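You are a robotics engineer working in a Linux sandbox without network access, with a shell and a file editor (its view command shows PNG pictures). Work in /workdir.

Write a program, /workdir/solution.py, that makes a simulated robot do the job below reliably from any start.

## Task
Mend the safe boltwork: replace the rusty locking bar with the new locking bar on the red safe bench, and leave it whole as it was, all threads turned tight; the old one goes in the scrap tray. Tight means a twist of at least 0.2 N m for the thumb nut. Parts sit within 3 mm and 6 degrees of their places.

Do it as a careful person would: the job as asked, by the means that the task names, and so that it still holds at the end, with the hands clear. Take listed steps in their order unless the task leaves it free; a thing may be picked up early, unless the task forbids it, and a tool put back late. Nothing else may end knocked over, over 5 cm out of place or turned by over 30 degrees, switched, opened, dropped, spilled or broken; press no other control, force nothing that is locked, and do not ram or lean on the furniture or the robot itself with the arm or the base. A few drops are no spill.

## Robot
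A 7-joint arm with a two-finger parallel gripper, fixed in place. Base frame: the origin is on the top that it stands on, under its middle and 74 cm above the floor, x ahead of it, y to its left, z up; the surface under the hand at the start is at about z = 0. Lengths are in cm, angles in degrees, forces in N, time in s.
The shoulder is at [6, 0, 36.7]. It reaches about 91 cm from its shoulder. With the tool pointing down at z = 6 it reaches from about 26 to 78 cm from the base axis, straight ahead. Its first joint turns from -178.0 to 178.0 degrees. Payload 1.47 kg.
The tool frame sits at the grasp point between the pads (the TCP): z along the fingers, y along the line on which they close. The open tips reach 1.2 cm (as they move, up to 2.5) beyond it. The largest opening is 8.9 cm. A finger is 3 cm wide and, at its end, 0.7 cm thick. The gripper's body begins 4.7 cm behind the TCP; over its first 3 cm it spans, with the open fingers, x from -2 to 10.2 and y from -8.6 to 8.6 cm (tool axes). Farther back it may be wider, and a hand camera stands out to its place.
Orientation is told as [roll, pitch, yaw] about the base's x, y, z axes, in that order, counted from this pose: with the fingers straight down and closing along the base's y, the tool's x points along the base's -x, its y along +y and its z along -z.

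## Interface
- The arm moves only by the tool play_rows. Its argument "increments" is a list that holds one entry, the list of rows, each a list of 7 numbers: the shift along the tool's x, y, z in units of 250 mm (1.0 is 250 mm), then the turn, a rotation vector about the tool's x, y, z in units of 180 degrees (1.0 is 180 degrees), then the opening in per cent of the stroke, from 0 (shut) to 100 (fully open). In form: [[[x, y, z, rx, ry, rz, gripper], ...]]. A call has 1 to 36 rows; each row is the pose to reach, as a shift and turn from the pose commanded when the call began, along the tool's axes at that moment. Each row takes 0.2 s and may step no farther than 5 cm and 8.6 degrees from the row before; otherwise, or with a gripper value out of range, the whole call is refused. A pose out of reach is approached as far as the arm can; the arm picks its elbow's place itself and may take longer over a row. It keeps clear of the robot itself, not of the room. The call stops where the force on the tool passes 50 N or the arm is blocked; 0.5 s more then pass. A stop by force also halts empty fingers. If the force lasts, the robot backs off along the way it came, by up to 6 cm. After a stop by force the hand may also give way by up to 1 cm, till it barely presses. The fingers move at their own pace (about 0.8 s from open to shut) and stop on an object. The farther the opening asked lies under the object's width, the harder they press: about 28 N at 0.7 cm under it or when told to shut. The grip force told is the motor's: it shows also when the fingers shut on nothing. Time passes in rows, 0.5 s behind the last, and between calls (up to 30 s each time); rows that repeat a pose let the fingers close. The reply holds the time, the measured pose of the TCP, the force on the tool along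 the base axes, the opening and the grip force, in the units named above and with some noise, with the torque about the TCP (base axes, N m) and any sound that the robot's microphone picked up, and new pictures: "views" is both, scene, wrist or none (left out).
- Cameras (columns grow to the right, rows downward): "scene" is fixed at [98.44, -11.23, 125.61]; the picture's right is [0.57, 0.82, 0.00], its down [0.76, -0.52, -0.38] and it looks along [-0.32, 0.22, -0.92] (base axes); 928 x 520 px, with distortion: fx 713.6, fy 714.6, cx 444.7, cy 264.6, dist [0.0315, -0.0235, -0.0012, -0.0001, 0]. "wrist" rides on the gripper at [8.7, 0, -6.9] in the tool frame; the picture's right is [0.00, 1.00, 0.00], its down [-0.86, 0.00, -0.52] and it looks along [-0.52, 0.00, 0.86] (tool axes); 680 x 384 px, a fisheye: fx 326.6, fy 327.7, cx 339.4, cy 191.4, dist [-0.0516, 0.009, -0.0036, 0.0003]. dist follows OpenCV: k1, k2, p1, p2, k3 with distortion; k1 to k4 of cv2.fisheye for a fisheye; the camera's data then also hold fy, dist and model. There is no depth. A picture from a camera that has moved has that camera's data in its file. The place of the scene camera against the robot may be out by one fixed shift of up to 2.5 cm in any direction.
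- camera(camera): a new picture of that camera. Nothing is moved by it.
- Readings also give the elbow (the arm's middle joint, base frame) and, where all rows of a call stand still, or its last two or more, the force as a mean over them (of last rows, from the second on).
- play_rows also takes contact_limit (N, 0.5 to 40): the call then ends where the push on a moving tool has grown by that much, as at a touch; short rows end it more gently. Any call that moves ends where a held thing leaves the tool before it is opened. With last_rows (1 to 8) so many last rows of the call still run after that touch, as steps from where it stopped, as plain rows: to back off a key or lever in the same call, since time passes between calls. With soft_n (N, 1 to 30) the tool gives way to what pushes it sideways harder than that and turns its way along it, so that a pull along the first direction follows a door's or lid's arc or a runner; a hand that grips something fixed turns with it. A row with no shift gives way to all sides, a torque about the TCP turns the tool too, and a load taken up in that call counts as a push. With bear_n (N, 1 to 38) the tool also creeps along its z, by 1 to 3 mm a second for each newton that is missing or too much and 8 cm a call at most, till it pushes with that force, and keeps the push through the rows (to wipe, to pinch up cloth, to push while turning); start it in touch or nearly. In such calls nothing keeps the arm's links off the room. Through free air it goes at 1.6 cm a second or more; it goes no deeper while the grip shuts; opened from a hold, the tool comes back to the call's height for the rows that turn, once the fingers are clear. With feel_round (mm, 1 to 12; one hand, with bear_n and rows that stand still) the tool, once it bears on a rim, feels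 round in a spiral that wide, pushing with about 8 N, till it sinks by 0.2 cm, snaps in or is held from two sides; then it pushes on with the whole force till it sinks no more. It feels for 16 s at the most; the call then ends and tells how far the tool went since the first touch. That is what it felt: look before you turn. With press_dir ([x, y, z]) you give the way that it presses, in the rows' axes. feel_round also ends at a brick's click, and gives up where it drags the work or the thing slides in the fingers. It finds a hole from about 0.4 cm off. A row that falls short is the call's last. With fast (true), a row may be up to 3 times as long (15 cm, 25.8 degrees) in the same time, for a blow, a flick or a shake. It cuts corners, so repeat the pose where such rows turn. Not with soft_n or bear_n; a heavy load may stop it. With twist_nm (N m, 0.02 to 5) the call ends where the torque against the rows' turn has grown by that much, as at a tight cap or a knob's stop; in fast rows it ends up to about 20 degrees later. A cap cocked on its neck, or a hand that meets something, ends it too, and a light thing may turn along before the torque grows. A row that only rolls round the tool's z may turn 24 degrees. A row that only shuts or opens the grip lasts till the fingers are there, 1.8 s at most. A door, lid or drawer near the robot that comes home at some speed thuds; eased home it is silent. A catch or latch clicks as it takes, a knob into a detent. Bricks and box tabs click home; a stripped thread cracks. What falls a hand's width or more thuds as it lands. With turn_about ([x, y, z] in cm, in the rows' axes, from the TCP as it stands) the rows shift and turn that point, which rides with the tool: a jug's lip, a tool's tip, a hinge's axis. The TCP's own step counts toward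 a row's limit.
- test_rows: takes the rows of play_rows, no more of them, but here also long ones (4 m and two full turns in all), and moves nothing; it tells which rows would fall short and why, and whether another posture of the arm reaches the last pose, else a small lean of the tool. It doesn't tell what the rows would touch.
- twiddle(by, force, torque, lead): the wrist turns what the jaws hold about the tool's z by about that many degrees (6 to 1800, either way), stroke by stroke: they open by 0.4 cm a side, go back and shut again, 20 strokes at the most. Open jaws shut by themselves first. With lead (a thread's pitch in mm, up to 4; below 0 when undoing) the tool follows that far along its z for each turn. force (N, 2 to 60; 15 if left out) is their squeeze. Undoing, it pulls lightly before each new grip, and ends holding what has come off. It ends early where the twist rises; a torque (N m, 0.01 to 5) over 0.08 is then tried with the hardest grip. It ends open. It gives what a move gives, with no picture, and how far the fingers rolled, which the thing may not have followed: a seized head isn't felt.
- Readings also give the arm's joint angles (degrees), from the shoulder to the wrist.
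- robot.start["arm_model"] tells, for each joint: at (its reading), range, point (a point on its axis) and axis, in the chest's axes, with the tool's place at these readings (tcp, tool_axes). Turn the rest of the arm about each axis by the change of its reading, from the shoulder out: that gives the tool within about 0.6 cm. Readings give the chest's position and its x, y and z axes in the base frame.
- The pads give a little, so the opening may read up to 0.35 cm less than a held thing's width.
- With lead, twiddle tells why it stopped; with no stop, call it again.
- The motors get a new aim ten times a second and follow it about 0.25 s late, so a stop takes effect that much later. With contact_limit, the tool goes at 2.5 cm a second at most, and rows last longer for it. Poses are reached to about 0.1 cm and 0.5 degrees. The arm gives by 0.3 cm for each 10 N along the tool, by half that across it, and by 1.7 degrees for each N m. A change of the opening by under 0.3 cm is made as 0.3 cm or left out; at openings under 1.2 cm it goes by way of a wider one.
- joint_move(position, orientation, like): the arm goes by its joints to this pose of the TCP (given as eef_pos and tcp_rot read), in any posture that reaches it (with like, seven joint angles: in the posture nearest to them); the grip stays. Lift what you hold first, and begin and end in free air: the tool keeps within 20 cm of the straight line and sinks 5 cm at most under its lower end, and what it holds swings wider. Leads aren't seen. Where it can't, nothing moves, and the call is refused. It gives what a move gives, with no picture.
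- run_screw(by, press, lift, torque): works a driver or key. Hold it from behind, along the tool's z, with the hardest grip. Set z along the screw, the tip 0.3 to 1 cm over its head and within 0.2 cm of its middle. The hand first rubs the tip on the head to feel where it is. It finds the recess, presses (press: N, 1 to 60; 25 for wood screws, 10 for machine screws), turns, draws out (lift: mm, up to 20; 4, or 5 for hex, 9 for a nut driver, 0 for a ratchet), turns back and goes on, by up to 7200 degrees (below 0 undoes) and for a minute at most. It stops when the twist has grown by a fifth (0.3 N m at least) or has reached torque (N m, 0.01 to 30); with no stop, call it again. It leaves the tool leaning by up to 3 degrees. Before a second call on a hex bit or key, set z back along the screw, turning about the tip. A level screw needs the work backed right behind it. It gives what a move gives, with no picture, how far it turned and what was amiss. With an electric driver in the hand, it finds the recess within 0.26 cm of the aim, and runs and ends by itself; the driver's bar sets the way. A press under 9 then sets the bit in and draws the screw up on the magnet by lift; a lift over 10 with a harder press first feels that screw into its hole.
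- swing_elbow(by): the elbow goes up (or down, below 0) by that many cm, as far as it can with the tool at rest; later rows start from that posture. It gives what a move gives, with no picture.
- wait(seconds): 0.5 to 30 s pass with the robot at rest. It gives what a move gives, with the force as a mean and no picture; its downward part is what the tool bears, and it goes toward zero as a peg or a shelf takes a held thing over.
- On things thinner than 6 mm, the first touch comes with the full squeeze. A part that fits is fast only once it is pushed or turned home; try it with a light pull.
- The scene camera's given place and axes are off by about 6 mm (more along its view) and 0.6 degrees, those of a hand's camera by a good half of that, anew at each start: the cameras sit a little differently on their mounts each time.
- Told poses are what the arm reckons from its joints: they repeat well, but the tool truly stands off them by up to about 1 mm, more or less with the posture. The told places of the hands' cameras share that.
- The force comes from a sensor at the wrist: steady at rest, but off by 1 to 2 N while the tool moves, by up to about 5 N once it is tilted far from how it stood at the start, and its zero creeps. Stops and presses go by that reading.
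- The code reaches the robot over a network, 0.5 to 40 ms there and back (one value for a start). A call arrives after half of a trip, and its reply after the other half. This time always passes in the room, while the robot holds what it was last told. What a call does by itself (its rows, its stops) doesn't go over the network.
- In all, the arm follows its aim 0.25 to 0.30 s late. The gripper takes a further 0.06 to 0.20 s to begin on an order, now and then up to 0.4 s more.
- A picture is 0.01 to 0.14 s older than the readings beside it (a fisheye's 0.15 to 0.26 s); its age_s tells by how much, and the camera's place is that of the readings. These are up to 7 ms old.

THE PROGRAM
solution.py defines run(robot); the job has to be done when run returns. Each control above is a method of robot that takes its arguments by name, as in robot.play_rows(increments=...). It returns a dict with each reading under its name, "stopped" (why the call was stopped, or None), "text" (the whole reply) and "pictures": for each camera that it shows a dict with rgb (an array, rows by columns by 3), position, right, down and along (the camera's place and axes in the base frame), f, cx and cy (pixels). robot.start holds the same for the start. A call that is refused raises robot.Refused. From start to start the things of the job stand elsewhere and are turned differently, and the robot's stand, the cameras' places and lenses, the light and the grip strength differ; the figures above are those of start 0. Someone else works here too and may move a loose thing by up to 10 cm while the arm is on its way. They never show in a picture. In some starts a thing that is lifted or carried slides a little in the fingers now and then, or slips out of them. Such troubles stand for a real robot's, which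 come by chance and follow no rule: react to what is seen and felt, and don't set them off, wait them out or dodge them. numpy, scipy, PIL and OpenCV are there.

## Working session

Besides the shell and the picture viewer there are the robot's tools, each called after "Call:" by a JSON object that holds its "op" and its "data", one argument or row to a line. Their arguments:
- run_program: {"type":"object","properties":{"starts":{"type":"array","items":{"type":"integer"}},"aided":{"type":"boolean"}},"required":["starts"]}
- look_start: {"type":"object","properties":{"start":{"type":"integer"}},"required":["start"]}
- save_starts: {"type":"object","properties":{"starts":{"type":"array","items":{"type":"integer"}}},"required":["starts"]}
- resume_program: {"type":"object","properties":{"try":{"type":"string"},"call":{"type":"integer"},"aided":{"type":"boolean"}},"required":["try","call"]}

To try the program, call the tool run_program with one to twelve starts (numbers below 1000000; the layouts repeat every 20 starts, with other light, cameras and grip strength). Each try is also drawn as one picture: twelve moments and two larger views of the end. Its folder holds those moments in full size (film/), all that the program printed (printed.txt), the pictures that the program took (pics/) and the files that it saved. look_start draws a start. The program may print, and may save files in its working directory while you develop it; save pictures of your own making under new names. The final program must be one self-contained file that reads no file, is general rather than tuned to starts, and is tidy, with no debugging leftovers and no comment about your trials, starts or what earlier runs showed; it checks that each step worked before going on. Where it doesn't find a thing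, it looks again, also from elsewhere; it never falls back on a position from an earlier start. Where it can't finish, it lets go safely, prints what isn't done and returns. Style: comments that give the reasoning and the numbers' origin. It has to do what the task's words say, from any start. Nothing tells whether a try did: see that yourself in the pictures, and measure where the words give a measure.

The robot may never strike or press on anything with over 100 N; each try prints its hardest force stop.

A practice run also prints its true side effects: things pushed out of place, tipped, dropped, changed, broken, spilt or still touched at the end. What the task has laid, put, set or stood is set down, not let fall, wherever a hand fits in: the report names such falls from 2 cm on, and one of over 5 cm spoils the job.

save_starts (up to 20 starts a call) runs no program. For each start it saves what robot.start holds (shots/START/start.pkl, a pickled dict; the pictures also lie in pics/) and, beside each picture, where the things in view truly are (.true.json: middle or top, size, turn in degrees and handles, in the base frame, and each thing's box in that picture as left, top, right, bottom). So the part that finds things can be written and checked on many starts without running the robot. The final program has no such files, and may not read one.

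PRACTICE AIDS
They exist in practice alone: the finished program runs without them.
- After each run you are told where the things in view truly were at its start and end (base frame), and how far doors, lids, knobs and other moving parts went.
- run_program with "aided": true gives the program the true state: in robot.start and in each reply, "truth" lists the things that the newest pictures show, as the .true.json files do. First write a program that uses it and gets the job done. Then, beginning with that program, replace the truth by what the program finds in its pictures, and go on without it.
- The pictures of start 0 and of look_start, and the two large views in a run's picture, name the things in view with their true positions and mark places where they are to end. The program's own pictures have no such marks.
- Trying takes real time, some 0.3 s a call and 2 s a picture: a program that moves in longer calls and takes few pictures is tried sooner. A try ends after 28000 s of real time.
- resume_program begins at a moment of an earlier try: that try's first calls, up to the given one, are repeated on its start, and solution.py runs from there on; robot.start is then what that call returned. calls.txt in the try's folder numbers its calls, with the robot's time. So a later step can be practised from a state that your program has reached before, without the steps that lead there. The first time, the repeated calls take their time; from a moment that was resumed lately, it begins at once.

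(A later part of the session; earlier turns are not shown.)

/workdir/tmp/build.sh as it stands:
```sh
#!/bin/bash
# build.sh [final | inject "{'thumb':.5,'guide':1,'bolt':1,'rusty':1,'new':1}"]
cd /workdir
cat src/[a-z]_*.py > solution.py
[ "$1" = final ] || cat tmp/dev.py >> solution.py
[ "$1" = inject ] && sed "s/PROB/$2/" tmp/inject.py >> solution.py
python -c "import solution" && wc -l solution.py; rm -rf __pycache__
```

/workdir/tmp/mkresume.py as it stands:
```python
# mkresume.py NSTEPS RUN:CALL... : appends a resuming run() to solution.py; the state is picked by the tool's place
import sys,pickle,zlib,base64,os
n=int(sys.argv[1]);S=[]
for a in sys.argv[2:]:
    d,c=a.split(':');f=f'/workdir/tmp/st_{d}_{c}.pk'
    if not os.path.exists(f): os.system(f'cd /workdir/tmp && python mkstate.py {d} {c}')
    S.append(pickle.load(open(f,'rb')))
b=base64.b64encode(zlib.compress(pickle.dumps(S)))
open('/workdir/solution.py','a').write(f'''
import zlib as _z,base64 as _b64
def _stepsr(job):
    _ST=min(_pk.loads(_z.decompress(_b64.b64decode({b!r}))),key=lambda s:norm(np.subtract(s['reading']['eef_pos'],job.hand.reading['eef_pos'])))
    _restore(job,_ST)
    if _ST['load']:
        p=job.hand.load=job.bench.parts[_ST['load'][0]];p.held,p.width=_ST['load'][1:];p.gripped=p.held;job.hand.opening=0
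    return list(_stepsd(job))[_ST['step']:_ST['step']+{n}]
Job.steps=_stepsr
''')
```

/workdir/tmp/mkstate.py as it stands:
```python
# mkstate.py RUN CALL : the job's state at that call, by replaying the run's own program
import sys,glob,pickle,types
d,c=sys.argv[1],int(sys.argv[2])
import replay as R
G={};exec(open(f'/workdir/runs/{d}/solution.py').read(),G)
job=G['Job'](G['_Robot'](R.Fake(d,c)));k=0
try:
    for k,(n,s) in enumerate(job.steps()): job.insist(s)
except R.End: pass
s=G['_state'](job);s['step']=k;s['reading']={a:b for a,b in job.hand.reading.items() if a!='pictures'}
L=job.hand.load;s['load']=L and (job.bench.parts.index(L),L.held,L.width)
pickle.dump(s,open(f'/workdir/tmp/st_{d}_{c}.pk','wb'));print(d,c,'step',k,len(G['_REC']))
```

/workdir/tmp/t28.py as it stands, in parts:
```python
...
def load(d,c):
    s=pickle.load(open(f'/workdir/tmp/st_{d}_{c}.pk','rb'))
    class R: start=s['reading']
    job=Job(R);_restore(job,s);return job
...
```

Call:
{"op": "resume_program", "data": {
  "try": "036_start136",
  "call": 77
}}

```text
start 136: the program ran to its end; ended at 671 s after 86 calls; force stops 0; side effects: none; picture: runs/038_start136/film.png
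truly, at the start (base frame, cm): locking bar middle [62.4, 12.9, 6.9], turned 45.0 degrees; locking bar middle [80.0, 21.3, 1.9], turned -94.0 degrees; locking bar middle [55.3, 20.0, 6.9], turned 45.0 degrees; bolt carrier middle [53.9, 11.5, 7.6], turned 45.0 degrees; guide strap middle [61.1, 18.7, 7.6], turned 45.0 degrees; thumb nut middle [62.9, 16.9, 8.8], turned 45.0 degrees; thumb nut middle [59.3, 20.5, 8.8], turned 45.0 degrees; rusty locking bar middle [58.8, 16.4, 6.9], turned 45.0 degrees; scrap tray top [63.7, 29.7, 0.4], turned 73.0 degrees
truly, at the end (base frame, cm): locking bar middle [62.4, 12.9, 6.9], turned 45.0 degrees; locking bar middle [80.0, 21.3, 1.9], turned -94.0 degrees; locking bar middle [55.3, 20.0, 6.9], turned 45.0 degrees; bolt carrier middle [53.9, 11.5, 7.6], turned 45.0 degrees; guide strap middle [67.5, -4.7, 0.4], turned 86.0 degrees; thumb nut middle [68.5, 2.9, 0.8], turned 25.0 degrees; thumb nut middle [52.7, 33.5, 0.8], turned 71.0 degrees; rusty locking bar middle [58.8, 16.4, 6.9], turned 45.0 degrees; scrap tray top [63.7, 29.7, 0.4], turned 73.0 degrees; motor block middle [84.8, 7.1, 1.1], turned 31.0 degrees
[85] The boltwork is mended.
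```

```bash
cd /workdir && cut -c1-200 runs/038_start136/log.txt; python - <<'E'
import pickle
s=pickle.load(open('tmp/s130.pk','rb'));s.update(step=10,reading={'eef_pos':[0,0,0]},load=None)
pickle.dump(s,open('tmp/st_036_start130_351.pk','wb'))
E
tmp/build.sh && python tmp/mkresume.py 1 036_start130:351; cat tmp/inject.py
```

```text
[5 331]  see guide strap False 1.04(1.02)/0 0.1
[13 346]  seek guide strap True 1.07(1.05)/0 [-0.  -0.   7.3  0.2  0. ]  0.5
[13 346]  grip guide strap 2.2 [ 0.  -0.   2.6] lean 0 [0.31 3.6 ] 0.0
[18 354]  check guide strap 1.07 0.07
[23 363] locked strap: the hand was stopped short of its aim None 3.57
[28 370]  see guide strap False 1.05(1.03)/0 0.1
[35 384]  seek guide strap True 1.09(1.07)/0 [-0.   0.   7.3 -0.2  0. ]  0.5
[40 460] twiddle -910.0 11.15 3.71 None
[43 536] twiddle -900.0 11.61 3.71 None
[46 593] twiddle -600.0 12.18 2.55 it has come off its thread and is still held
[53 606]  held thumb nut  [0. 0. 0.] turn 0.0 
[55 612]  lower thumb nut 0.11 [ 4.5 16.5  0.  -9.2  0. ]
[63 628]  see guide strap True 1.26(1.24)/0 [-0.1 -0.   7.2 -0.4  0. ]  0.1
[63 628]  grip guide strap 2.2 [ 0.  -0.   2.6] lean 0 [0.44 3.6 ] 0.0
[68 635]  check guide strap 1.31 0.11
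[75 648]  held guide strap  [-0.11 -0.04 -0.  ] turn -0.36 
[78 655]  lower guide strap -0.04 [-12.  -21.    0.   40.7   0. ]
[85 669]  see guide strap True 1.48(1.46)/0 [-11.9 -21.   -0.   41.1   0. ]  0.1
[85 669] ## The boltwork is mended.
2000 solution.py

# ---- practice only: opens the fingers somewhere along the first carry of a step
_INJ={'p':PROB,'at':None,'armed':False}
_ins=Job.insist
def _insist(s,step): _INJ['armed']=True;_INJ['job']=s;return _ins(s,step)
Job.insist=_insist
def _held(s,r,part,*h):
    rng=_INJ.setdefault('rng',np.random.default_rng(int(abs(s.bench.case[0,3])*1e4)))
    _INJ['at']=rng.uniform(1,38) if _INJ['armed'] and rng.random()<_INJ['p'].get(part.name.split()[0],0) else None;_INJ['armed']=False
_wrap(Handler,'hold',_held)
def _play(s,**k):
    f=_Robot.__getattr__(s,'play_rows');job=_INJ['job']
    if job.hand.load and _INJ['at'] is not None and not (k.get('contact_limit')==TOUCH and norm(k['increments'][0][0][:3])*25<.21):
        rows=k['increments'][0];d=np.cumsum(norm(np.diff(np.vstack([[0,0,0],np.array(rows)[:,:3]*25]),axis=0),axis=1))
        if d[-1]>_INJ['at']:
            i=max(0,int(np.argmax(d>_INJ['at']))-1);w=100*(job.hand.width+1.6)/STROKE
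            new=rows[:i]+[r[:6]+[w] for r in rows[i:i+2]];new+=new[-1:]*4+[new[-1][:6]+[0]]*3
            _INJ['at']=None;o=f(**{a:b for a,b in dict(k,increments=[new]).items() if a in ('increments','contact_limit')});_log('INJECT',job.hand.load.name,apply(inv(job.bench.case),o['eef_pos']).round(1),o['width']);return o
        _INJ['at']-=d[-1]
    return f(**k)
_Robot.play_rows=_play
```

Call:
{"op": "resume_program", "data": {
  "try": "036_start130",
  "call": 351
}}

```text
start 130: the program ran to its end; ended at 1417 s after 52 calls; force stops 0; side effects: none; picture: runs/039_start130/film.png
truly, at the start (base frame, cm): locking bar middle [58.8, 16.4, 6.9], turned 45.0 degrees; locking bar middle [74.2, 29.2, 2.2], turned 180.0 degrees; locking bar middle [51.8, 23.5, 6.9], turned 45.0 degrees; bolt carrier middle [50.4, 15.0, 7.6], turned 45.0 degrees; guide strap middle [57.5, 22.2, 7.6], turned 45.0 degrees; thumb nut middle [59.3, 20.5, 8.8], turned 45.0 degrees; thumb nut middle [55.8, 24.0, 8.8], turned 45.0 degrees; rusty locking bar middle [55.3, 20.0, 6.9], turned 45.0 degrees; scrap tray top [59.8, 37.0, 0.4], turned 108.0 degrees
truly, at the end (base frame, cm): locking bar middle [58.8, 16.4, 6.9], turned 45.0 degrees; locking bar middle [55.3, 19.9, 6.9], turned 45.0 degrees; locking bar middle [51.8, 23.5, 6.9], turned 45.0 degrees; bolt carrier middle [50.4, 15.1, 7.6], turned 45.0 degrees; guide strap middle [57.6, 22.3, 7.6], turned 45.0 degrees; thumb nut middle [59.3, 20.5, 8.8], turned -149.0 degrees; thumb nut middle [55.8, 24.0, 8.8], turned -179.0 degrees; rusty locking bar middle [59.9, 37.0, 2.1], turned 93.0 degrees; scrap tray top [59.8, 37.0, 0.4], turned 108.0 degrees; scrap tray middle [59.8, 37.0, 1.2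], turned 108.0 degrees; leaflet middle [34.3, 48.0, 13.3], turned 41.0 degrees; motor block middle [81.3, 10.6, 1.1], turned 31.0 degrees
[51] A thumb nut is tight with 0.37 N m.
[51] The boltwork is mended.
```

```bash
cd /workdir && cut -c1-160 runs/039_start130/log.txt | head -8; tmp/build.sh final; cp solution.py tmp/final_040.py; tmp/build.sh inject "{'thumb':.5,'guide':.5,'bolt':.5,'rusty':.5,'new':.5}"
```

```text
[4 1180]  see thumb nut True 1.20(1.27)/0 1.15(1.15)/1 1.08(1.29)/3 0.92(0.92)/2 [  3.   -6.9   0.  -45.    0. ]  0.7
[4 1180]  grip thumb nut 2.6 [0.7 0.7 2.8] lean 0 [1.49 4.  ] 0.5
[9 1190]  check thumb nut 0.98 0.09
[11 1194]  way out [1.06 1.06 0.5 ]
[19 1208]  held thumb nut  [ 0.  0. -0.] turn -0.0 
[21 1212]  lower thumb nut 0.01 [  0.    2.5   8.7 -30.    0. ]
[27 1222]  see thumb nut True 1.38(1.36)/0 [ -0.    2.5   8.8 -30.    0. ]  0.1
[32 1294] twiddle 1090.0 11.22 3.86 None
1920 solution.py
2021 solution.py
```

Call:
{"op": "run_program", "data": {
  "starts": [141,144,147,150,153,156,158,159],
  "aided": true
}}

```text
start 141: the program ran to its end; ended at 1776 s after 602 calls; force stops 0; side effects: none; picture: runs/040_start141/film.png
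truly, at the start (base frame, cm): locking bar middle [35.0, 53.2, 6.9], turned 90.0 degrees; locking bar middle [41.3, 67.4, 1.7], turned 48.0 degrees; locking bar middle [25.0, 53.2, 6.9], turned 90.0 degrees; bolt carrier middle [30.0, 46.3, 7.6], turned 90.0 degrees; guide strap middle [30.0, 56.4, 7.6], turned 90.0 degrees; thumb nut middle [32.5, 56.4, 8.8], turned 90.0 degrees; thumb nut middle [27.5, 56.4, 8.8], turned 90.0 degrees; rusty locking bar middle [30.0, 53.2, 6.9], turned 90.0 degrees; scrap tray top [22.6, 67.1, 0.4], turned 38.0 degrees
truly, at the end (base frame, cm): locking bar middle [35.0, 53.2, 6.9], turned 90.0 degrees; locking bar middle [30.0, 53.2, 6.9], turned 90.0 degrees; locking bar middle [25.0, 53.2, 6.9], turned 90.0 degrees; bolt carrier middle [30.0, 46.3, 7.6], turned 91.0 degrees; guide strap middle [30.1, 56.4, 7.6], turned 90.0 degrees; thumb nut middle [32.5, 56.4, 8.8], turned -136.0 degrees; thumb nut middle [27.5, 56.4, 8.8], turned 19.0 degrees; rusty locking bar middle [22.7, 67.1, 2.1], turned 53.0 degrees; scrap tray top [22.6, 67.2, 0.4], turned 38.0 degrees; scrap tray middle [22.6, 67.2, 1.2], turned 38.0 degrees; leaflet middle [-0.1, 45.8, 13.3], turned 93.0 degrees; motor block middle [55.0, 65.0, 1.1], turned 76.0 degrees
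[445] A thumb nut is tight with 0.47 N m.
[593] A thumb nut is tight with 0.43 N m.
[601] The boltwork is mended.

start 144: the program ran to its end; ended at 2038 s after 659 calls; force stops 0; side effects: none; picture: runs/040_start144/film.png
truly, at the start (base frame, cm): locking bar middle [55.3, 19.9, 6.9], turned 45.0 degrees; locking bar middle [71.3, 22.0, 1.7], turned 100.0 degrees; locking bar middle [48.2, 27.0, 6.9], turned 45.0 degrees; bolt carrier middle [46.8, 18.6, 7.6], turned 45.0 degrees; guide strap middle [54.0, 25.7, 7.6], turned 45.0 degrees; thumb nut middle [55.8, 24.0, 8.8], turned 45.0 degrees; thumb nut middle [52.3, 27.5, 8.8], turned 45.0 degrees; rusty locking bar middle [51.8, 23.5, 6.9], turned 45.0 degrees; scrap tray top [54.7, 37.8, 0.4], turned -121.0 degrees; leaflet middle [24.6, 47.8, 13.3], turned 42.0 degrees
truly, at the end (base frame, cm): locking bar middle [55.3, 19.9, 6.9], turned 45.0 degrees; locking bar middle [51.8, 23.5, 6.9], turned 45.0 degrees; locking bar middle [48.2, 27.0, 6.9], turned 45.0 degrees; bolt carrier middle [46.8, 18.6, 7.6], turned 46.0 degrees; guide strap middle [54.1, 25.8, 7.6], turned 45.0 degrees; thumb nut middle [55.8, 24.0, 8.8], turned -68.0 degrees; thumb nut middle [52.3, 27.5, 8.8], turned -133.0 degrees; rusty locking bar middle [54.6, 37.9, 2.1], turned 44.0 degrees; scrap tray top [54.7, 37.8, 0.4], turned -121.0 degrees; scrap tray middle [54.7, 37.8, 1.2], turned -121.0 degrees; leaflet middle [24.6, 47.8, 13.3], turned 42.0 degrees; motor block middle [77.8, 14.1, 1.1], turned 31.0 degrees
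[531] A thumb nut is tight with 0.32 N m.
[650] A thumb nut is tight with 0.31 N m.
[658] The boltwork is mended.

start 147: the program ran to its end; ended at 1752 s after 570 calls; force stops 0; side effects: none; picture: runs/040_start147/film.png
truly, at the start (base frame, cm): locking bar middle [48.2, -30.0, 6.9], turned 0.0 degrees; locking bar middle [71.5, -35.5, 1.7], turned -13.0 degrees; locking bar middle [48.2, -20.0, 6.9], turned 0.0 degrees; bolt carrier middle [41.2, -25.0, 7.6], turned 0.0 degrees; guide strap middle [51.4, -25.0, 7.6], turned 0.0 degrees; thumb nut middle [51.4, -27.5, 8.8], turned 0.0 degrees; thumb nut middle [51.4, -22.5, 8.8], turned 0.0 degrees; rusty locking bar middle [48.2, -25.0, 6.9], turned 0.0 degrees; scrap tray top [64.9, -19.4, 0.4], turned 20.0 degrees; leaflet middle [60.5, 0.6, 13.3], turned -1.0 degrees; scrap tray middle [64.9, -19.4, 1.2], turned 20.0 degrees
truly, at the end (base frame, cm): locking bar middle [48.2, -30.0, 6.9], turned 0.0 degrees; locking bar middle [48.2, -25.0, 6.9], turned 0.0 degrees; locking bar middle [48.2, -20.0, 6.9], turned 0.0 degrees; bolt carrier middle [41.3, -25.0, 7.6], turned 0.0 degrees; guide strap middle [51.3, -25.0, 7.6], turned 0.0 degrees; thumb nut middle [51.4, -27.5, 8.8], turned -150.0 degrees; thumb nut middle [51.4, -22.5, 8.8], turned 0.0 degrees; rusty locking bar middle [64.9, -19.3, 2.1], turned 5.0 degrees; scrap tray top [64.9, -19.4, 0.4], turned 20.0 degrees; scrap tray middle [64.9, -19.4, 1.2], turned 20.0 degrees; leaflet middle [60.5, 0.6, 13.3], turned -1.0 degrees; motor block middle [60.0, -50.0, 1.1], turned -14.0 degrees
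[512] A thumb nut is tight with 0.41 N m.
[561] A thumb nut is tight with 0.43 N m.
[569] The boltwork is mended.

start 150: the program ran to its end; ended at 1802 s after 618 calls; force stops 0; side effects: none; picture: runs/040_start150/film.png
truly, at the start (base frame, cm): locking bar middle [58.8, 16.4, 6.9], turned 45.0 degrees; locking bar middle [74.2, 29.2, 2.2], turned 180.0 degrees; locking bar middle [51.8, 23.5, 6.9], turned 45.0 degrees; bolt carrier middle [50.4, 15.0, 7.6], turned 45.0 degrees; guide strap middle [57.6, 22.2, 7.6], turned 45.0 degrees; thumb nut middle [59.3, 20.4, 8.8], turned 45.0 degrees; thumb nut middle [55.8, 24.0, 8.8], turned 45.0 degrees; rusty locking bar middle [55.3, 19.9, 6.9], turned 45.0 degrees; scrap tray top [59.8, 36.9, 0.4], turned 108.0 degrees; leaflet middle [34.3, 47.9, 13.3], turned 41.0 degrees
truly, at the end (base frame, cm): locking bar middle [58.8, 16.4, 6.9], turned 45.0 degrees; locking bar middle [55.4, 19.9, 6.9], turned 46.0 degrees; locking bar middle [51.8, 23.5, 6.9], turned 45.0 degrees; bolt carrier middle [50.5, 15.0, 7.6], turned 45.0 degrees; guide strap middle [57.6, 22.1, 7.6], turned -135.0 degrees; thumb nut middle [59.3, 20.4, 8.8], turned 143.0 degrees; thumb nut middle [55.8, 24.0, 8.8], turned -72.0 degrees; rusty locking bar middle [60.5, 37.1, 1.4], turned 93.0 degrees; scrap tray top [59.8, 37.1, 0.4], turned 108.0 degrees; scrap tray middle [59.8, 37.1, 1.2], turned 108.0 degrees; leaflet middle [34.3, 47.9, 13.3], turned 41.0 degrees; motor block middle [81.3, 10.6, 1.1], turned 31.0 degrees
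[383] A thumb nut is tight with 0.33 N m.
[609] A thumb nut is tight with 0.40 N m.
[617] The boltwork is mended.

start 153: the program ran to its end; ended at 1449 s after 464 calls; force stops 0; side effects: none; picture: runs/040_start153/film.png
truly, at the start (base frame, cm): locking bar middle [58.8, 16.4, 6.9], turned 45.0 degrees; locking bar middle [65.4, 9.2, 1.7], turned -3.0 degrees; locking bar middle [51.8, 23.5, 6.9], turned 45.0 degrees; bolt carrier middle [50.4, 15.0, 7.6], turned 45.0 degrees; guide strap middle [57.5, 22.2, 7.6], turned 45.0 degrees; thumb nut middle [59.3, 20.5, 8.8], turned 45.0 degrees; thumb nut middle [55.8, 24.0, 8.8], turned 45.0 degrees; rusty locking bar middle [55.3, 20.0, 6.9], turned 45.0 degrees; scrap tray top [62.0, 35.0, 0.4], turned -19.0 degrees; leaflet middle [37.6, 48.4, 13.3], turned 38.0 degrees; scrap tray middle [62.0, 35.0, 1.2], turned -19.0 degrees
truly, at the end (base frame, cm): locking bar middle [58.8, 16.4, 6.9], turned 45.0 degrees; locking bar middle [55.3, 19.9, 6.9], turned 45.0 degrees; locking bar middle [51.8, 23.5, 6.9], turned 45.0 degrees; bolt carrier middle [50.4, 15.1, 7.6], turned 45.0 degrees; guide strap middle [57.5, 22.4, 7.6], turned 45.0 degrees; thumb nut middle [59.3, 20.5, 8.8], turned -167.0 degrees; thumb nut middle [55.8, 24.0, 8.8], turned -161.0 degrees; rusty locking bar middle [62.0, 34.9, 2.1], turned -4.0 degrees; scrap tray top [62.0, 35.0, 0.4], turned -19.0 degrees; scrap tray middle [62.0, 35.0, 1.2], turned -19.0 degrees; leaflet middle [37.6, 48.4, 13.3], turned 38.0 degrees; motor block middle [81.3, 10.6, 1.1], turned 31.0 degrees
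[363] A thumb nut is tight with 0.44 N m.
[455] A thumb nut is tight with 0.45 N m.
[463] The boltwork is mended.

start 156: the program ran to its end; ended at 1521 s after 459 calls; force stops 0; side effects: sd rusty was dropped, not set down; picture: runs/040_start156/film.png
truly, at the start (base frame, cm): locking bar middle [62.4, 12.9, 6.9], turned 45.0 degrees; locking bar middle [80.0, 21.3, 1.9], turned -94.0 degrees; locking bar middle [55.3, 20.0, 6.9], turned 45.0 degrees; bolt carrier middle [53.9, 11.5, 7.6], turned 45.0 degrees; guide strap middle [61.1, 18.7, 7.6], turned 45.0 degrees; thumb nut middle [62.9, 16.9, 8.8], turned 45.0 degrees; thumb nut middle [59.3, 20.5, 8.8], turned 45.0 degrees; rusty locking bar middle [58.8, 16.4, 6.9], turned 45.0 degrees; scrap tray top [63.7, 29.7, 0.4], turned 73.0 degrees; leaflet middle [35.2, 39.2, 13.3], turned 51.0 degrees
truly, at the end (base frame, cm): locking bar middle [62.4, 12.9, 6.9], turned 45.0 degrees; locking bar middle [58.8, 16.4, 6.9], turned 44.0 degrees; locking bar middle [55.3, 20.0, 6.9], turned 45.0 degrees; bolt carrier middle [53.9, 11.5, 7.6], turned 45.0 degrees; guide strap middle [61.1, 18.7, 7.6], turned 45.0 degrees; thumb nut middle [62.9, 16.9, 8.8], turned 163.0 degrees; thumb nut middle [59.3, 20.5, 8.8], turned 20.0 degrees; rusty locking bar middle [61.1, 31.2, 1.4], turned 78.0 degrees; scrap tray top [63.4, 29.8, 0.4], turned 72.0 degrees; scrap tray middle [63.4, 29.8, 1.2], turned 72.0 degrees; leaflet middle [35.2, 39.2, 13.3], turned 51.0 degrees; motor block middle [84.8, 7.1, 1.1], turned 31.0 degrees
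[384] A thumb nut is tight with 0.46 N m.
[450] A thumb nut is tight with 0.43 N m.
[458] The boltwork is mended.

start 158: the program ran to its end; ended at 1276 s after 378 calls; force stops 0; side effects: none; picture: runs/040_start158/film.png
truly, at the start (base frame, cm): locking bar middle [12.9, -62.4, 6.9], turned -45.0 degrees; locking bar middle [5.0, -67.2, 1.7], turned 58.0 degrees; locking bar middle [19.9, -55.3, 6.9], turned -45.0 degrees; bolt carrier middle [11.5, -53.9, 7.6], turned -45.0 degrees; guide strap middle [18.7, -61.1, 7.6], turned -45.0 degrees; thumb nut middle [16.9, -62.9, 8.8], turned -45.0 degrees; thumb nut middle [20.4, -59.3, 8.8], turned -45.0 degrees; rusty locking bar middle [16.4, -58.8, 6.9], turned -45.0 degrees; scrap tray top [16.7, -78.8, 0.4], turned 141.0 degrees
truly, at the end (base frame, cm): locking bar middle [12.9, -62.3, 6.9], turned -45.0 degrees; locking bar middle [13.9, -89.4, 1.0], turned -31.0 degrees; locking bar middle [19.9, -55.3, 6.9], turned -45.0 degrees; bolt carrier middle [-11.8, -37.4, 0.4], turned -116.0 degrees; guide strap middle [-13.2, -58.8, 0.4], turned -18.0 degrees; thumb nut middle [28.1, -64.4, 0.8], turned 86.0 degrees; thumb nut middle [26.8, -66.5, 1.2], turned 87.0 degrees; rusty locking bar middle [17.3, -78.4, 2.1], turned -52.0 degrees; scrap tray top [16.8, -78.8, 0.4], turned 141.0 degrees; motor block middle [7.1, -84.9, 1.1], turned -59.0 degrees; scrap tray middle [16.8, -78.8, 1.2], turned 141.0 degrees
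[377] Stopped because the fingers couldn't get round the new locking bar. Not done: fitting the new bar; refitting the bolt carrier; ref

start 159: the program ran to its end; ended at 2040 s after 680 calls; force stops 0; side effects: none; picture: runs/040_start159/film.png
truly, at the start (base frame, cm): locking bar middle [53.2, -40.0, 6.9], turned 0.0 degrees; locking bar middle [59.0, -50.8, 1.7], turned -134.0 degrees; locking bar middle [53.2, -30.0, 6.9], turned 0.0 degrees; bolt carrier middle [46.3, -35.0, 7.6], turned 0.0 degrees; guide strap middle [56.4, -35.0, 7.6], turned 0.0 degrees; thumb nut middle [56.4, -37.5, 8.8], turned 0.0 degrees; thumb nut middle [56.4, -32.5, 8.8], turned 0.0 degrees; rusty locking bar middle [53.2, -35.0, 6.9], turned 0.0 degrees; scrap tray top [71.7, -30.7, 0.4], turned 157.0 degrees; leaflet middle [62.8, -9.7, 13.3], turned -2.0 degrees
truly, at the end (base frame, cm): locking bar middle [53.2, -40.0, 6.9], turned 0.0 degrees; locking bar middle [53.2, -35.0, 6.9], turned 0.0 degrees; locking bar middle [53.2, -30.0, 6.9], turned 0.0 degrees; bolt carrier middle [46.3, -35.0, 7.6], turned 0.0 degrees; guide strap middle [56.4, -35.0, 7.6], turned -2.0 degrees; thumb nut middle [56.4, -37.5, 8.8], turned 77.0 degrees; thumb nut middle [56.4, -32.5, 8.8], turned -162.0 degrees; rusty locking bar middle [71.8, -30.8, 2.1], turned -23.0 degrees; scrap tray top [71.7, -30.7, 0.4], turned 157.0 degrees; scrap tray middle [71.7, -30.7, 1.2], turned 157.0 degrees; leaflet middle [62.8, -9.7, 13.3], turned -2.0 degrees; motor block middle [65.0, -60.0, 1.1], turned -14.0 degrees
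[512] A thumb nut is tight with 0.41 N m.
[671] A thumb nut is tight with 0.37 N m.
[679] The boltwork is mended.
```

```bash
cd /workdir && tmp/build.sh final; for d in runs/040_*; do echo $d $(grep -c INJECT $d/log.txt) $(grep -c "left the fingers" $d/log.txt); done; cat runs/040_*/log.txt | grep '## Trying' | sed 's/.*again: //' | sort | uniq -c; grep -n -A200 'grip new' runs/040_start158/log.txt | cut -c1-170 | head -32; grep -B3 -A6 'INJECT rusty' runs/040_start156/log.txt | cut -c1-170
```

```text
1920 solution.py
runs/040_start141 6 6
runs/040_start144 4 4
runs/040_start147 4 4
runs/040_start150 4 4
runs/040_start153 2 3
runs/040_start156 2 2
runs/040_start158 4 4
runs/040_start159 7 10
      8 the bolt carrier has left the fingers.
      1 the fingers couldn't get round the guide strap.
      6 the fingers couldn't get round the new locking bar.
      1 the fingers couldn't get round the thumb nut.
      5 the guide strap has left the fingers.
      1 the hand was stopped short of its aim.
      3 the new locking bar has left the fingers.
      1 the new locking bar is no longer where it was.
      6 the rusty locking bar has left the fingers.
     15 the thumb nut has left the fingers.
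58:[247 889]  grip new locking bar 2.0 [-0.3 -0.   1.7] lean 0 [0.1 3.4] 0.1
59-[251 898]  check new locking bar 1.16 0.13
60-[253 902]  way out [-1.45 -0.38  0.5 ]
61-[258 916] INJECT new locking bar [12.1 -9.5  8.6] 0.0
62-[258 916] ## Trying again: the new locking bar has left the fingers.
63-[264 929]  see new locking bar False 0.10(0.18)/1 0.09(0.17)/2 -0.03(0.17)/0 0.3
64-[270 943]  seek new locking bar True 1.02(1.02)/1 0.99(0.99)/2 0.92(0.90)/0 [ 16.5 -22.4   1.4  14.5  93.1] err [0.15 0.24 0.38] yaw 0 truetilt 90 3.1
65-[274 955]  see new locking bar True 1.08(1.08)/1 1.03(1.03)/2 0.99(0.97)/0 [ 16.8 -22.5   1.   14.3  90. ] err [ 0.2  -0.04  0.  ] yaw -0 truetilt 90 0.3
66-[274 955]  DRAG new locking bar None 0.4
67-[278 963]  see scrap tray True 1.46(1.44)/0 [ 11.5 -13.8  -0.    6.1   0. ] err [ 0.27 -0.12  0.  ] yaw -0 truetilt 0 0.1
68-[278 963]  DRAG scrap tray [ 14.2  -9.3   2.9 -30.   20. ] 0 1.4 [-1.1 -1.1  0. ] 0.4
69-[285 981]  pressed [ 13.2 -10.3   2.2 -30.1 160.2] [0.4, 0.3, 0.5]
70-[296 1000]  survey thumb nut True 0.98(1.09)/0 0.97(1.12)/3 0.96(0.96)/1 0.87(0.87)/2 [  9.3   4.5  -0.  -25.7   0. ] err [ 0.41 -0.22  0.  ] yaw -157 truetilt 0 1.1
71-[296 1000]  survey thumb nut False 0.89(0.89)/2 0.82(0.82)/1 0.81(0.81)/3 0.54(0.82)/0 1.1
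72-[296 1000]  survey thumb nut True 0.89(0.89)/2 0.82(0.82)/1 0.81(0.81)/3 0.54(0.82)/0 [  10.5    2.4    1.7 -158.6   90. ] err [ 0.34 -0.14  0.55] yaw 69 truetilt 72 3
73-[296 1000]  survey guide strap False 1.05(1.03)/0 0.1
74-[296 1000]  survey guide strap True 1.05(1.03)/0 [-23.8 -20.8  -0.   27.3   0. ] err [ 0.41  0.07 -0.05] yaw -0 truetilt 0 0.5
75-[296 1000]  survey bolt carrier True 1.19(1.17)/0 [-37.3  -7.2  -0.  -70.7   0. ] err [ 0.37  0.05 -0.05] yaw -0 truetilt 0 0.1
76-[296 1000]  survey rusty locking bar False 1.02(1.02)/2 1.00(1.00)/1 0.94(1.09)/0 0.6
77-[296 1000]  survey rusty locking bar True 1.02(1.02)/2 1.00(1.00)/1 0.94(1.09)/0 [ 11.5 -13.    1.4 174.3  90. ] err [-0.24 -0.45 -0.7 ] yaw -179 truetilt 0 3.2
78-[296 1000]  survey new locking bar False 1.02(1.02)/1 0.95(0.95)/2 0.70(0.98)/0 0.5
79-[296 1000]  survey new locking bar True 1.02(1.02)/1 0.95(0.95)/2 0.70(0.98)/0 [ 16.8 -22.5   1.   15.   90. ] err [ 0.26 -0.03  0.  ] yaw 0 truetilt 90 2.4
80-[296 1000]  survey scrap tray True 1.41(1.39)/0 [ 11.6 -13.6  -0.    7.1   0. ] err [ 0.36 -0.15  0.  ] yaw 1 truetilt 0 0.1
81-[296 1000] ## Trying again: the fingers couldn't get round the new locking bar.
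82-[304 1030]  survey thumb nut True 1.03(1.09)/0 0.96(0.96)/1 0.87(0.87)/2 0.85(1.13)/3 [  9.3   4.5  -0.  -25.8   0. ] err [ 0.4  -0.21  0.  ] yaw -157 truetilt 0 1.1
83-[304 1030]  survey thumb nut False 0.88(0.88)/2 0.80(0.80)/1 0.78(0.78)/3 0.52(0.80)/0 1.4
84-[304 1030]  survey thumb nut True 0.89(0.89)/2 0.81(0.81)/1 0.78(0.78)/3 0.52(0.80)/0 [  10.6    2.4    1.6 -160.7   90. ] err [ 0.39 -0.16  0.41] yaw 67 truetilt 72 4
85-[304 1030]  survey guide strap False 1.04(1.02)/0 0.1
86-[304 1030]  survey guide strap True 1.04(1.02)/0 [-23.8 -20.8  -0.   27.3   0. ] err [ 0.44  0.07 -0.05] yaw -0 truetilt 0 0.5
87-[304 1030]  survey bolt carrier True 1.18(1.16)/0 [-37.3  -7.3  -0.  -70.4   0. ] err [ 0.3   0.09 -0.05] yaw 0 truetilt 0 0.1
88-[304 1030]  survey rusty locking bar False 1.03(1.03)/2 1.01(1.01)/1 0.93(1.09)/0 0.6
89-[304 1030]  survey rusty locking bar True 1.03(1.03)/2 1.01(1.01)/1 0.93(1.09)/0 [ 11.5 -13.    1.4 174.7  90. ] err [-0.25 -0.47 -0.7 ] yaw -179 truetilt 0 3.7
[164 669]  see rusty locking bar True 1.32(1.30)/0 0.94(1.24)/2 0.91(1.21)/1 [-3.2 -0.   6.2 -0.   0. ] err [-0.   -0.01 -0.06] yaw -1 truetilt 0 0.4
[164 669]  grip rusty locking bar 2.0 [-0.3  0.   1.7] lean 0 [0.09 3.4 ] 0.1
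[168 675]  check rusty locking bar 1.35 0.04
[174 690] INJECT rusty locking bar [9.3 5.9 9.2] 0.0
[174 690] ## Trying again: the rusty locking bar has left the fingers.
[180 701]  see scrap tray True 1.28(1.26)/0 [ 9.5  6.3 -0.  27.   0. ] err [-0.02 -0.04  0.  ] yaw -1 truetilt 0 0.1
[184 708]  see rusty locking bar False 0.20(0.18)/0 0.19(0.19)/2 0.11(0.11)/1 0.4
[192 723]  seek rusty locking bar True 1.22(1.22)/2 1.12(1.12)/1 0.88(1.16)/0 [ 9.2  8.4  1.4 33.1 90. ] err [-0.03 -0.04  0.  ] yaw -0 truetilt 90 4.7
[196 735]  see rusty locking bar True 1.30(1.30)/2 1.21(1.21)/1 0.95(1.23)/0 [ 9.2  8.4  1.4 33.  90. ] err [-0.01 -0.05  0.  ] yaw -1 truetilt 90 0.5
[200 743]  see new locking bar True 1.16(1.14)/0 0.81(1.11)/1 0.78(1.08)/2 [  15.3  -11.3    1.3 -139.3    3.6] err [-0.12 -0.07  0.08] yaw -1 truetilt 5 0.3
```

View /workdir/runs/040_start158/film.png

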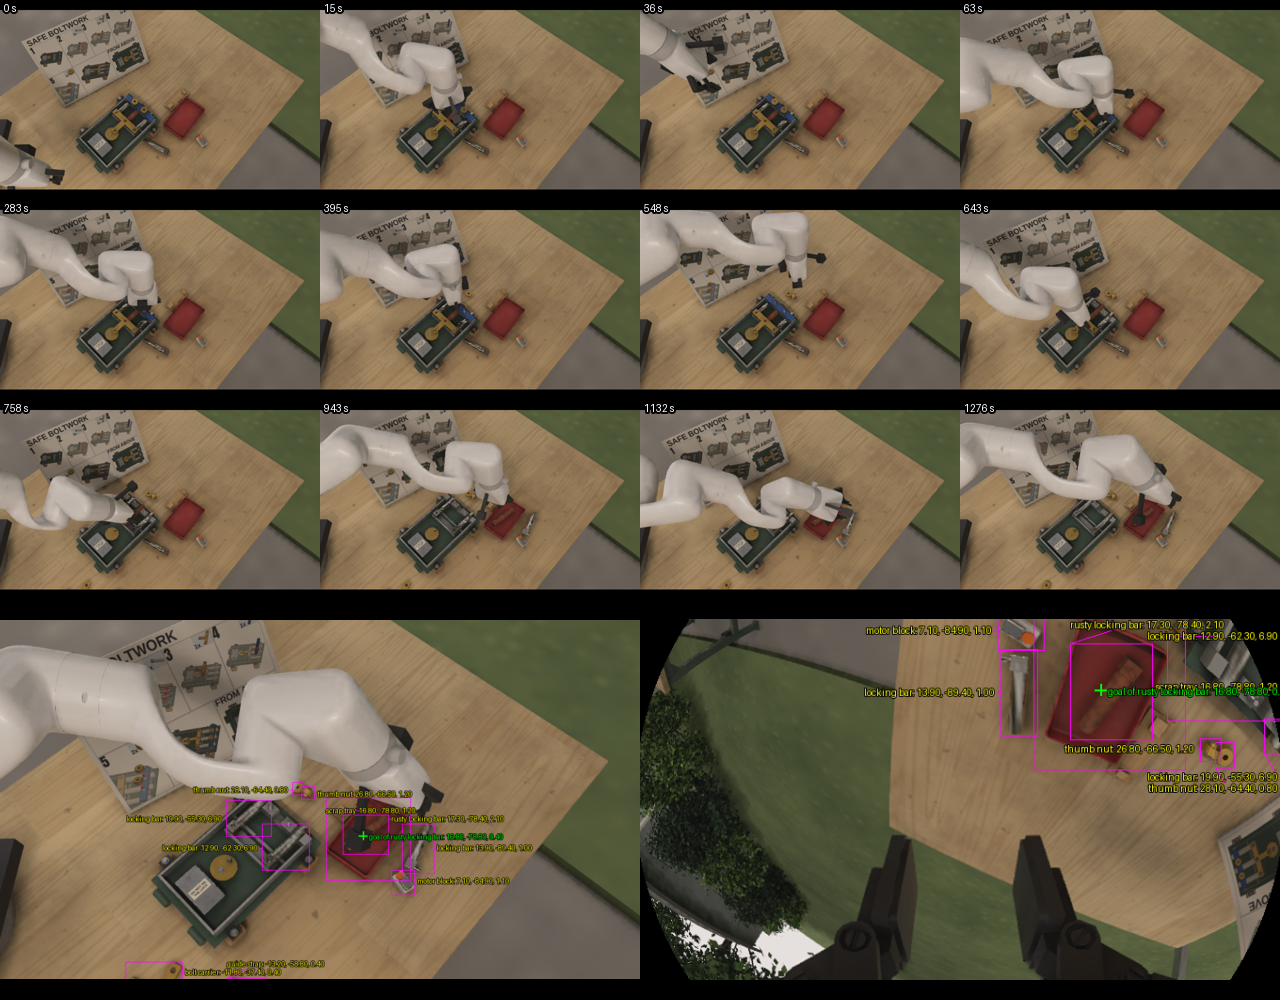

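```bash
cd /workdir; cmp solution.py tmp/final_040.py && grep -c "_log\|INJ\|truth\|open(" solution.py; python -m pyflakes solution.py 2>&1 | head
```

```text
0
python3.13: No module named pyflakes
```

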